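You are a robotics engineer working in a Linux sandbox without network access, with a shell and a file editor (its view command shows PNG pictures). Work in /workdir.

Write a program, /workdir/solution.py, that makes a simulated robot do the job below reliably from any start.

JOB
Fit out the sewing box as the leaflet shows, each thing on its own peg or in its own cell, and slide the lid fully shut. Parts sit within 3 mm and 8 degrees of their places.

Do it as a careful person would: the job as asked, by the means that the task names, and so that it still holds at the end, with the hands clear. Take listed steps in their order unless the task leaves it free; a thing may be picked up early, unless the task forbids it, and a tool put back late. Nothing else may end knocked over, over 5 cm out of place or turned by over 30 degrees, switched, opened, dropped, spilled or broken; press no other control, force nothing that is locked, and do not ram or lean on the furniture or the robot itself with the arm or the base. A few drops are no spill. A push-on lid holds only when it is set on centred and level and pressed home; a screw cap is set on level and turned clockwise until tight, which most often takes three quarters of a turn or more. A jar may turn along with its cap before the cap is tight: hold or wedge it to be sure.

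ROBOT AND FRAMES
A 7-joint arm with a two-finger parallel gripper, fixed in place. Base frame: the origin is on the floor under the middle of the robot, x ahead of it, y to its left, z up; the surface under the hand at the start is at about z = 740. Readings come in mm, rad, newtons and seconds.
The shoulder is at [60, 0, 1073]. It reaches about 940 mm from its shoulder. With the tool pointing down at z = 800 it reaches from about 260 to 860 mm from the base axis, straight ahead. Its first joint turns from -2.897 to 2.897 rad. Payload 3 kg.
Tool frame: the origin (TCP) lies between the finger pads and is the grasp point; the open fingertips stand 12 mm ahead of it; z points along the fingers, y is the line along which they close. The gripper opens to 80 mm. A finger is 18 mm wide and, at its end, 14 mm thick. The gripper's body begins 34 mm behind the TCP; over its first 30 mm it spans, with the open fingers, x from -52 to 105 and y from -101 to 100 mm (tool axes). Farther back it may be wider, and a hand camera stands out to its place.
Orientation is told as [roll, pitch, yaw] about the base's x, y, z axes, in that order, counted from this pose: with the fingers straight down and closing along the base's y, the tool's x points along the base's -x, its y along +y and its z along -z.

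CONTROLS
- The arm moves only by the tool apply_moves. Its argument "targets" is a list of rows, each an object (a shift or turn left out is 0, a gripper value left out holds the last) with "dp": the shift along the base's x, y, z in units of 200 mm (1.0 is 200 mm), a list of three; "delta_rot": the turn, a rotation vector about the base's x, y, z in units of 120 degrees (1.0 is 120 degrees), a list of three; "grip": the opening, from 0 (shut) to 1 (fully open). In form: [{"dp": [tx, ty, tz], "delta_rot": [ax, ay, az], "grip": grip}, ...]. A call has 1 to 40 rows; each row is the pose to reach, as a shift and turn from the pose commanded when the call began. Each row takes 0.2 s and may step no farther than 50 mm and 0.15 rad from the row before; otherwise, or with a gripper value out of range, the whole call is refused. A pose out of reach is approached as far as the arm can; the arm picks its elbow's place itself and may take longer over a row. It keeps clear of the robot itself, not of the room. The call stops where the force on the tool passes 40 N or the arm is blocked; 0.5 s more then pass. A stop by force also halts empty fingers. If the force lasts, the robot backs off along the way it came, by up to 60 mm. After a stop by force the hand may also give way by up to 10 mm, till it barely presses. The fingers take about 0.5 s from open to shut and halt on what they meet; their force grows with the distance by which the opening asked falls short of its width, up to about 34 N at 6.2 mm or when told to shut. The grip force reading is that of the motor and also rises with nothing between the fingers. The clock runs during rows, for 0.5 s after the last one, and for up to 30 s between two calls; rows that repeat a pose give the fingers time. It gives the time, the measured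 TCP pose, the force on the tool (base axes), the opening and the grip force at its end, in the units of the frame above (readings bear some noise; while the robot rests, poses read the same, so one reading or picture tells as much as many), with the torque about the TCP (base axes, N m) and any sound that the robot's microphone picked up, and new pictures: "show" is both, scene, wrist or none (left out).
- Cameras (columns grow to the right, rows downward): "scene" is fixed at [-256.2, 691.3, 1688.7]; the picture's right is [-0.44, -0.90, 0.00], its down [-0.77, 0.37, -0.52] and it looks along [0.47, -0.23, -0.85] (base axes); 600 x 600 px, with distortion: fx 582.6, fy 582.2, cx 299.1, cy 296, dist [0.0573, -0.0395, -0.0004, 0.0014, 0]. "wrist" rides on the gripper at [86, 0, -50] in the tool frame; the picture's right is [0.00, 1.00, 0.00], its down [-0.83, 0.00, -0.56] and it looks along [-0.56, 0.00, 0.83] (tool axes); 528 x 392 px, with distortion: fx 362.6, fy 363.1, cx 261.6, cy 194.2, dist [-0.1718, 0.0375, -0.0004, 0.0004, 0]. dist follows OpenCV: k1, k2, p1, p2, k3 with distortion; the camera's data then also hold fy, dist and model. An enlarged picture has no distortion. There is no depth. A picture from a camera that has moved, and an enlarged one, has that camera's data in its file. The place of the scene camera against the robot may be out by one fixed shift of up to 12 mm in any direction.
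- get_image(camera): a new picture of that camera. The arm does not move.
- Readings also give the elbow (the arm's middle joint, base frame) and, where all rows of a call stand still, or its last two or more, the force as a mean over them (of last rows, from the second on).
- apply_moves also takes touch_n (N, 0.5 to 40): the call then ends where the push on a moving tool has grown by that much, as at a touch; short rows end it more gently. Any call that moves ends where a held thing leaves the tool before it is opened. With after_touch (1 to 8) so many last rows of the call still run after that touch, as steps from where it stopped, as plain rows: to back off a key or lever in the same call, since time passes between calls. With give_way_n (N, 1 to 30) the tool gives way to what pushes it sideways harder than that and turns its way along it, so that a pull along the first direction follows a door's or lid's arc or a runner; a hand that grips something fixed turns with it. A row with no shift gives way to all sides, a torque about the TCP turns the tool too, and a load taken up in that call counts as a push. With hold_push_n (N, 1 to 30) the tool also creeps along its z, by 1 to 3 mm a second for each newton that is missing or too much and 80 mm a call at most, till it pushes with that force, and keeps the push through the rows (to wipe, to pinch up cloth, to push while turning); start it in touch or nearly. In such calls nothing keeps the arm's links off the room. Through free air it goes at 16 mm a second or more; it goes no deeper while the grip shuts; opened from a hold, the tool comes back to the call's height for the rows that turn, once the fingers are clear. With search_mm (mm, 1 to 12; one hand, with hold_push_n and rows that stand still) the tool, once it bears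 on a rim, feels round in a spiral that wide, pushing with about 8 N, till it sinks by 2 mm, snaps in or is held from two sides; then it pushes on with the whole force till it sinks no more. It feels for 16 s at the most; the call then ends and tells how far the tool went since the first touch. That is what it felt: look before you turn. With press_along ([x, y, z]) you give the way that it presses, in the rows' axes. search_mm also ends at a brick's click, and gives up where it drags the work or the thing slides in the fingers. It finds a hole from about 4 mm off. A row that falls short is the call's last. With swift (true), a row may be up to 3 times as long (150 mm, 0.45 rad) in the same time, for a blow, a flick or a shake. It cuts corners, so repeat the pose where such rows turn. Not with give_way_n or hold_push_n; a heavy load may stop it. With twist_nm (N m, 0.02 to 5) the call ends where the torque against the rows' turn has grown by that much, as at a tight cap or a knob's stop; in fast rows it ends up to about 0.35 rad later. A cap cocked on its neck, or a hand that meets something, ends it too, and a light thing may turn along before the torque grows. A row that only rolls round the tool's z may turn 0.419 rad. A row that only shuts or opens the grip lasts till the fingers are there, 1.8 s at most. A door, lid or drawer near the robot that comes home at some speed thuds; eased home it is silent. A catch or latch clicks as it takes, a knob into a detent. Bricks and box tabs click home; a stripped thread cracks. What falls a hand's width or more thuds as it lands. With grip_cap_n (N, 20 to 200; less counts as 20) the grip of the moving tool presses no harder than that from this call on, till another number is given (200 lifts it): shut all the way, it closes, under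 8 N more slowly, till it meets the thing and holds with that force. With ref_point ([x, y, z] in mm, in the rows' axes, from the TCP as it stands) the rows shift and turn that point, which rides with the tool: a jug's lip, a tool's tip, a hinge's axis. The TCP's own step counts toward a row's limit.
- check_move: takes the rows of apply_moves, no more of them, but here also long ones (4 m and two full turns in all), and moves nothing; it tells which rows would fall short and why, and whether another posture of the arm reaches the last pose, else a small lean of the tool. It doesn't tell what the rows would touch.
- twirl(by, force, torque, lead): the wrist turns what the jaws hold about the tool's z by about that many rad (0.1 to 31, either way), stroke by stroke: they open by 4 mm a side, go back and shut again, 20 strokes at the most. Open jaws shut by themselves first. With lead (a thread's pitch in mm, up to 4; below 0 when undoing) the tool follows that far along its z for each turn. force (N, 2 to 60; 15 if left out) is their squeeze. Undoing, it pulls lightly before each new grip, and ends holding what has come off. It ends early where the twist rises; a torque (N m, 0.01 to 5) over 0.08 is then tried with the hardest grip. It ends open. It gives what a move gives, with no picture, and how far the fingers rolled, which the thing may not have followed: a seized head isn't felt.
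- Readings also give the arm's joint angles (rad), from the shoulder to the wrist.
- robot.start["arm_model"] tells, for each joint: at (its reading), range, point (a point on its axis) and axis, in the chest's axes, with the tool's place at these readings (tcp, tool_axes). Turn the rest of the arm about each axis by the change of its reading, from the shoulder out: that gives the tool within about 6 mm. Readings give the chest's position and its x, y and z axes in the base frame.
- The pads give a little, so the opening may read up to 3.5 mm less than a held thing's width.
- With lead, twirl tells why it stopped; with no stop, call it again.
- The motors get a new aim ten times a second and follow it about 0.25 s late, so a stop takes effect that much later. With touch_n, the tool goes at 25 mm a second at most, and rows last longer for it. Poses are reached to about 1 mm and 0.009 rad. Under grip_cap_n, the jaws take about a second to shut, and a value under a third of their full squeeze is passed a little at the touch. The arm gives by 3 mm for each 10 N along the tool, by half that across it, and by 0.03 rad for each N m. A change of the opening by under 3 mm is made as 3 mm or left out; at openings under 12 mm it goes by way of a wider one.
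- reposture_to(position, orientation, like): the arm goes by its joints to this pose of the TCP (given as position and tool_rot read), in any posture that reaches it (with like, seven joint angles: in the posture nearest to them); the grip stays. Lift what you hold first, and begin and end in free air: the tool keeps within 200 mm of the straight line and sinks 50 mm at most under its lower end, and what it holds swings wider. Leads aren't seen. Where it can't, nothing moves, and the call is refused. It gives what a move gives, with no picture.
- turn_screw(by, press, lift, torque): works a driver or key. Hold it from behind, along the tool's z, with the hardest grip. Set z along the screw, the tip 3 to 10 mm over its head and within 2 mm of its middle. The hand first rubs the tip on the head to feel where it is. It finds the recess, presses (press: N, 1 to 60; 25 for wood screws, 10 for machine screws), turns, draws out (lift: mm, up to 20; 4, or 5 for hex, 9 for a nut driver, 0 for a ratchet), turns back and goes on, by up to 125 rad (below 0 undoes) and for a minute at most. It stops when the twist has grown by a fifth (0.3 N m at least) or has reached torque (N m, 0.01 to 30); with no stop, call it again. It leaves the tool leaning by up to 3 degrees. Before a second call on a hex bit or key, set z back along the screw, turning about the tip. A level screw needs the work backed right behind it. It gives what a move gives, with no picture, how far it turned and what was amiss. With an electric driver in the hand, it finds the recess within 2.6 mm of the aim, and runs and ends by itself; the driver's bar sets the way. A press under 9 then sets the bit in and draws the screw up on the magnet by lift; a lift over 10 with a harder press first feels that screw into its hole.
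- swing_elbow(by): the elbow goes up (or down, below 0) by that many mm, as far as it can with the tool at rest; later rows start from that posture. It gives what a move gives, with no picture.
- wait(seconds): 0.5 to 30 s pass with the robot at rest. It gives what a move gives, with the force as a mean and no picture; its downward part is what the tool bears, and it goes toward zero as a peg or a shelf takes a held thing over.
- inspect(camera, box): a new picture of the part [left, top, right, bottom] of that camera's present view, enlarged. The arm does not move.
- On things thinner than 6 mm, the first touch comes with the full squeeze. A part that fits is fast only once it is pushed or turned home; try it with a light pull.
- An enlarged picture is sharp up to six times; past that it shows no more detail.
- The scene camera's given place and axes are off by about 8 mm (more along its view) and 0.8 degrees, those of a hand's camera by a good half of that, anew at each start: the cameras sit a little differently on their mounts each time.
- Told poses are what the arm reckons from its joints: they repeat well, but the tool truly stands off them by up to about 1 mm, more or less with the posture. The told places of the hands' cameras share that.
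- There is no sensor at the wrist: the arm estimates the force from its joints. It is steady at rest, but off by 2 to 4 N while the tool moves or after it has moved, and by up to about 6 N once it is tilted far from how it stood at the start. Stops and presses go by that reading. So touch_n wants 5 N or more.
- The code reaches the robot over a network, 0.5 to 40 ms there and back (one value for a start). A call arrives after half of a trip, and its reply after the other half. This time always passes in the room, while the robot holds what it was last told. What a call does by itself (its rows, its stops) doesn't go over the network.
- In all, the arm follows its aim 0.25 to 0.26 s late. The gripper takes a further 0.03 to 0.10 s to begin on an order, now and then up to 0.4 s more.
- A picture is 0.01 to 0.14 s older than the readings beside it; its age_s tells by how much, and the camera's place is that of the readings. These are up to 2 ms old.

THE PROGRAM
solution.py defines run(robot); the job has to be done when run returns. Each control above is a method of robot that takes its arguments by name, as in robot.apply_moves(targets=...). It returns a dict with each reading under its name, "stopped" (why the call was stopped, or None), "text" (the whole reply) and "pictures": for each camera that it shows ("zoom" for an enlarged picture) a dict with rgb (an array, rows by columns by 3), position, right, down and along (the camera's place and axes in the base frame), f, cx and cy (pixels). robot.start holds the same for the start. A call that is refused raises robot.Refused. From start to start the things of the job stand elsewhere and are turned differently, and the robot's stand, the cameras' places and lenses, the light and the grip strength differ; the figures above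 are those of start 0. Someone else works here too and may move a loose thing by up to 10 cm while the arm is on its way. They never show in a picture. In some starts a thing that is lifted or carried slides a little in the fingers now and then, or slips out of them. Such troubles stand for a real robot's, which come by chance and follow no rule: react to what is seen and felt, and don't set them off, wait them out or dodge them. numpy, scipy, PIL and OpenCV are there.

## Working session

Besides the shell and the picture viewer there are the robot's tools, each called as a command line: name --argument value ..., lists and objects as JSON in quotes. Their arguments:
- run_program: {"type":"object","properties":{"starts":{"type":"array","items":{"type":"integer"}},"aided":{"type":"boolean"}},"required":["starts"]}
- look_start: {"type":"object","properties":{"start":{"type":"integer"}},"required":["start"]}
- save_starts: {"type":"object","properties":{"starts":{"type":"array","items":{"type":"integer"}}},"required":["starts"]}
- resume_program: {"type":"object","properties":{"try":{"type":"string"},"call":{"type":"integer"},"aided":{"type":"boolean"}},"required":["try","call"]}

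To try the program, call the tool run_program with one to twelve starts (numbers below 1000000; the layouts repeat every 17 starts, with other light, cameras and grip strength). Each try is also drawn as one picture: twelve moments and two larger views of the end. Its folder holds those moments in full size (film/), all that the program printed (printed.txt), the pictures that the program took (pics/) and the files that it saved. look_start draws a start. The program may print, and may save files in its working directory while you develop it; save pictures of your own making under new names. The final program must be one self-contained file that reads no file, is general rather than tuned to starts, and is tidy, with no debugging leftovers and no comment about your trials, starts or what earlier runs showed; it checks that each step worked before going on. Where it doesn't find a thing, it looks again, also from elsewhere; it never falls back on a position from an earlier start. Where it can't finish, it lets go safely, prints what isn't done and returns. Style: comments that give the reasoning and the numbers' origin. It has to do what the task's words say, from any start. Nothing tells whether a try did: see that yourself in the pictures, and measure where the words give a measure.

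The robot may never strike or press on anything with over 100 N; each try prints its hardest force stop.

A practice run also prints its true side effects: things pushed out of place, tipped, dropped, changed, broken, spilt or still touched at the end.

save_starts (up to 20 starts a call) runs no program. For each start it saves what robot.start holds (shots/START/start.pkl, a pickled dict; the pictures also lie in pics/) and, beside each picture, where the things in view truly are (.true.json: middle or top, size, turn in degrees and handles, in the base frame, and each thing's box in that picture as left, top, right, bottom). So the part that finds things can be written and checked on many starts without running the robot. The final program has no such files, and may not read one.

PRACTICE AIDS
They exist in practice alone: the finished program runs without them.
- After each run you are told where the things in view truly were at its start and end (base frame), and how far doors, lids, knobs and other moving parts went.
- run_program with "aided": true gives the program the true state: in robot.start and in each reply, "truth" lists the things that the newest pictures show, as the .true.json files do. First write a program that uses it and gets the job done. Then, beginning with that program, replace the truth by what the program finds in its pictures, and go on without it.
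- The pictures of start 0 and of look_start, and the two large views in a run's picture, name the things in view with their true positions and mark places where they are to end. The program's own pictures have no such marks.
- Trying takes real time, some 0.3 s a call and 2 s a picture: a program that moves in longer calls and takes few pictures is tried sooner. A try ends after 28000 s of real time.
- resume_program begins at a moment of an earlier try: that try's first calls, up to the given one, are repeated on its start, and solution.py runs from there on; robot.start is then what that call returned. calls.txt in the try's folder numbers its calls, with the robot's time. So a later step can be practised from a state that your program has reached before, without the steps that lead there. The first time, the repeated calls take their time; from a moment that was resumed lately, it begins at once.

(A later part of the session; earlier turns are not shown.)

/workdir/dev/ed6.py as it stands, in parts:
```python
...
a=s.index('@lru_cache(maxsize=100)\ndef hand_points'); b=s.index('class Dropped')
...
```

View /workdir/v/a.png

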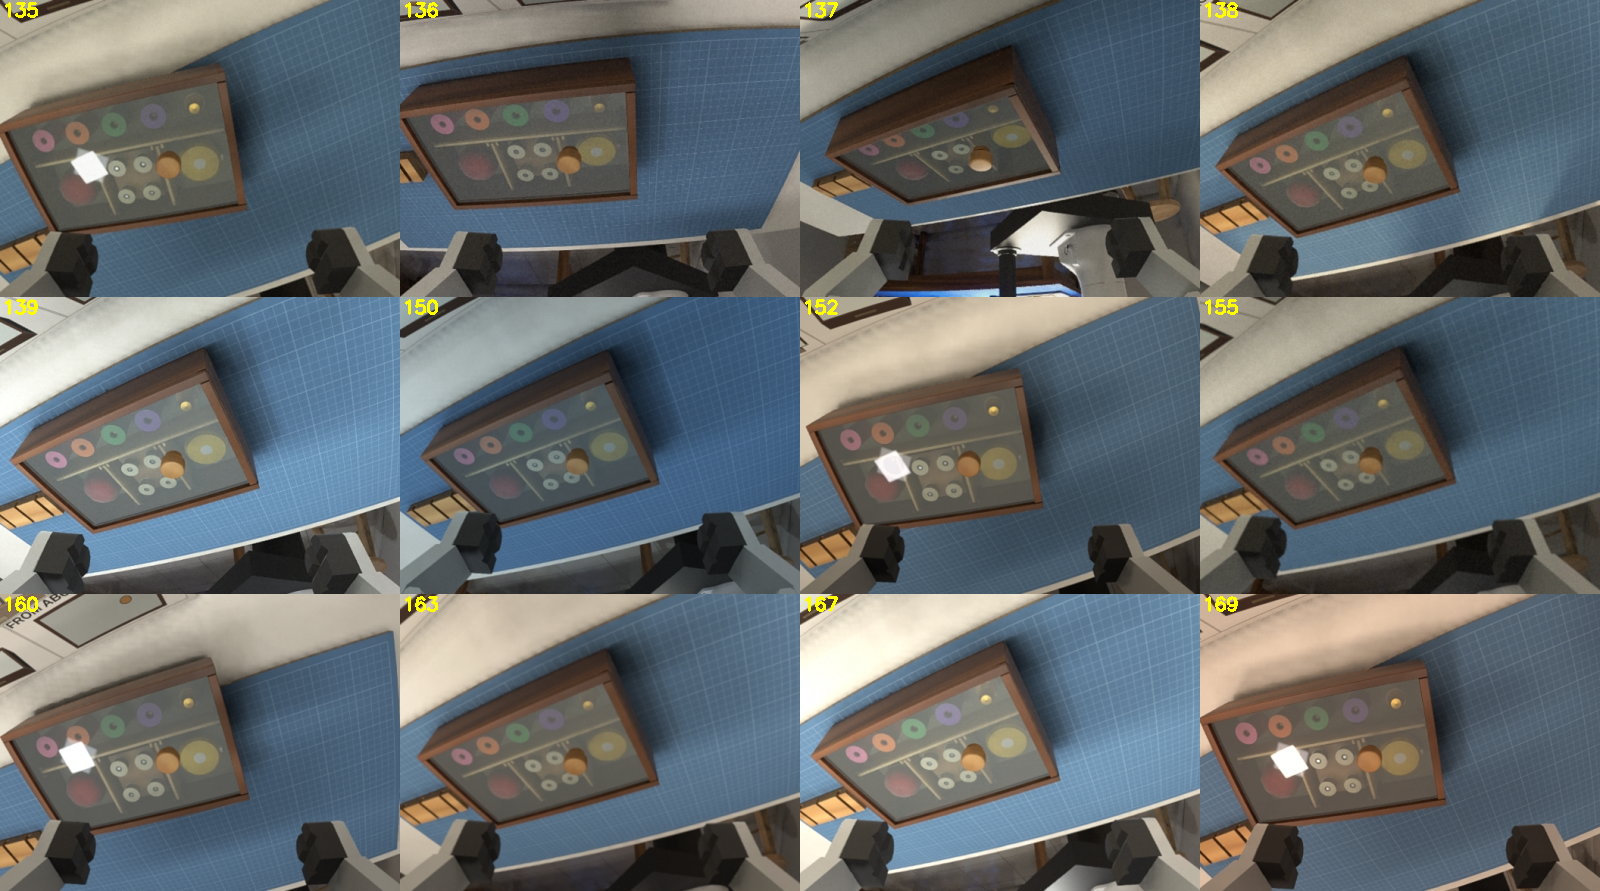

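```bash
cd /workdir && cat > dev/order.py <<'EOF'
import glob,cv2,numpy as np
ims=[]
for d in sorted(glob.glob('/workdir/runs/04[34]_*')):
    fs=sorted(glob.glob(d+'/pics/*.png'),key=lambda f:int(f.split('/')[-1].split('_')[0]))
    z=next(i for i,f in enumerate(fs) if 'zoom' in f)
    for k in (-12,-10,-8,-6):
        im=cv2.resize(cv2.imread(fs[z+k]),(133,100),interpolation=cv2.INTER_AREA)
        if k==-12: cv2.putText(im,d.split('start')[-1],(2,14),0,0.5,(0,255,255),2)
        ims.append(im)
cv2.imwrite('/workdir/v/a.png',np.vstack([np.hstack(ims[i:i+12]) for i in range(0,len(ims),12)]))
EOF
python3 dev/order.py; sed -n 1,20p solution.py
```

```text
"""Fit out the sewing box as its leaflet shows and slide the lid shut.

Every thing is known by its shape.  The wrist camera is first calibrated on
the box; then each part is found by colour and outline, taken, measured again
in the fingers, and set in.  A part that lies on its side or too far out is
first stood up on a free spot of the board.  After each step a new picture has
to show the part in its place, or the step is done again.

Lengths are in mm and poses are 4 x 4 matrices.  Sizes are those of the kit's
parts, measured in enlarged pictures.
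"""
import contextlib
import itertools
from functools import cached_property, lru_cache

import cv2
import numpy as np
from numpy.linalg import inv, norm
from scipy.spatial.transform import Rotation
```

View /workdir/v/a.png

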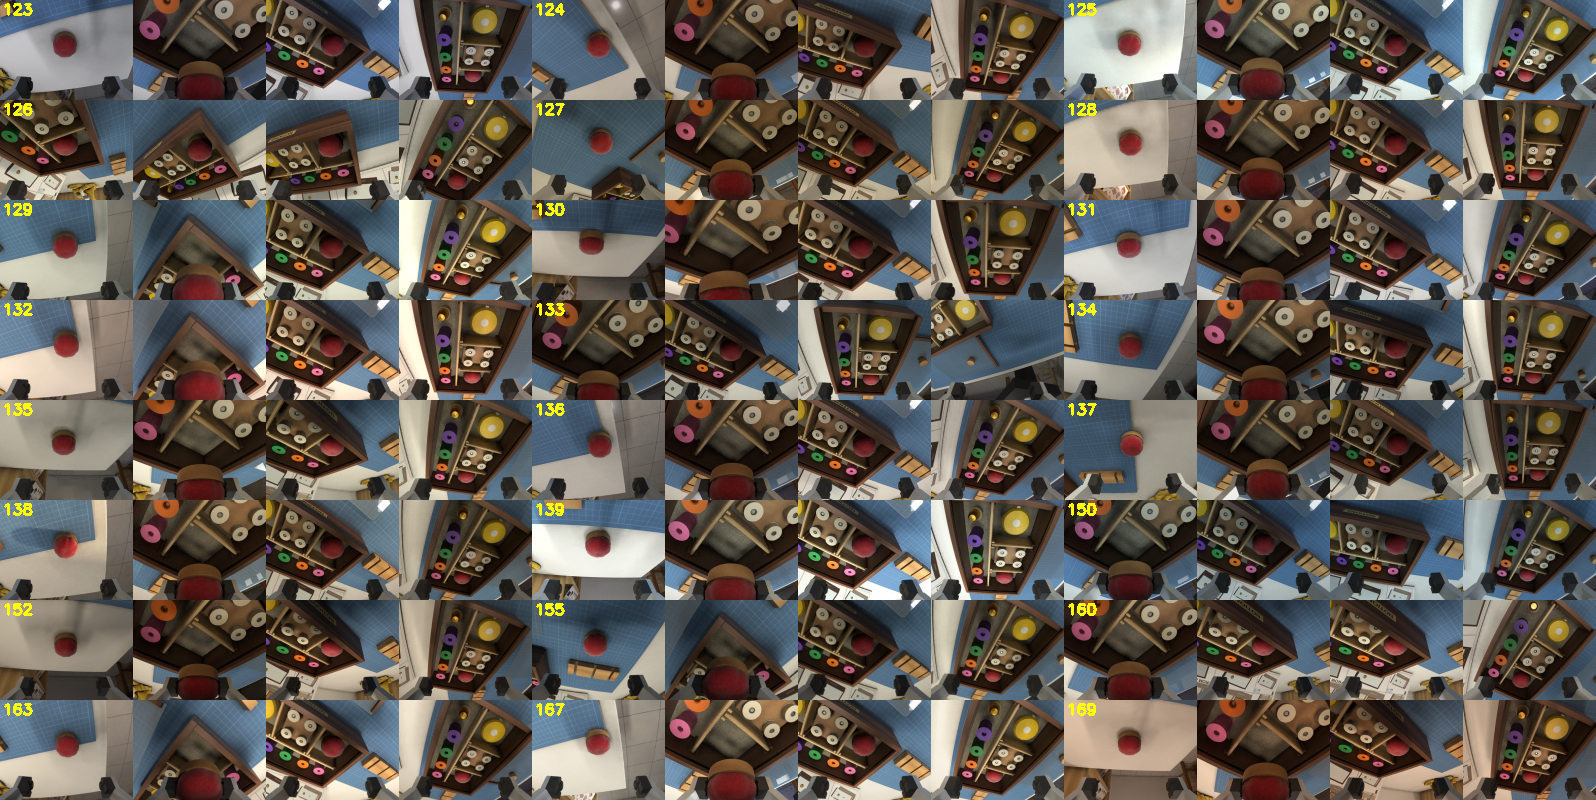

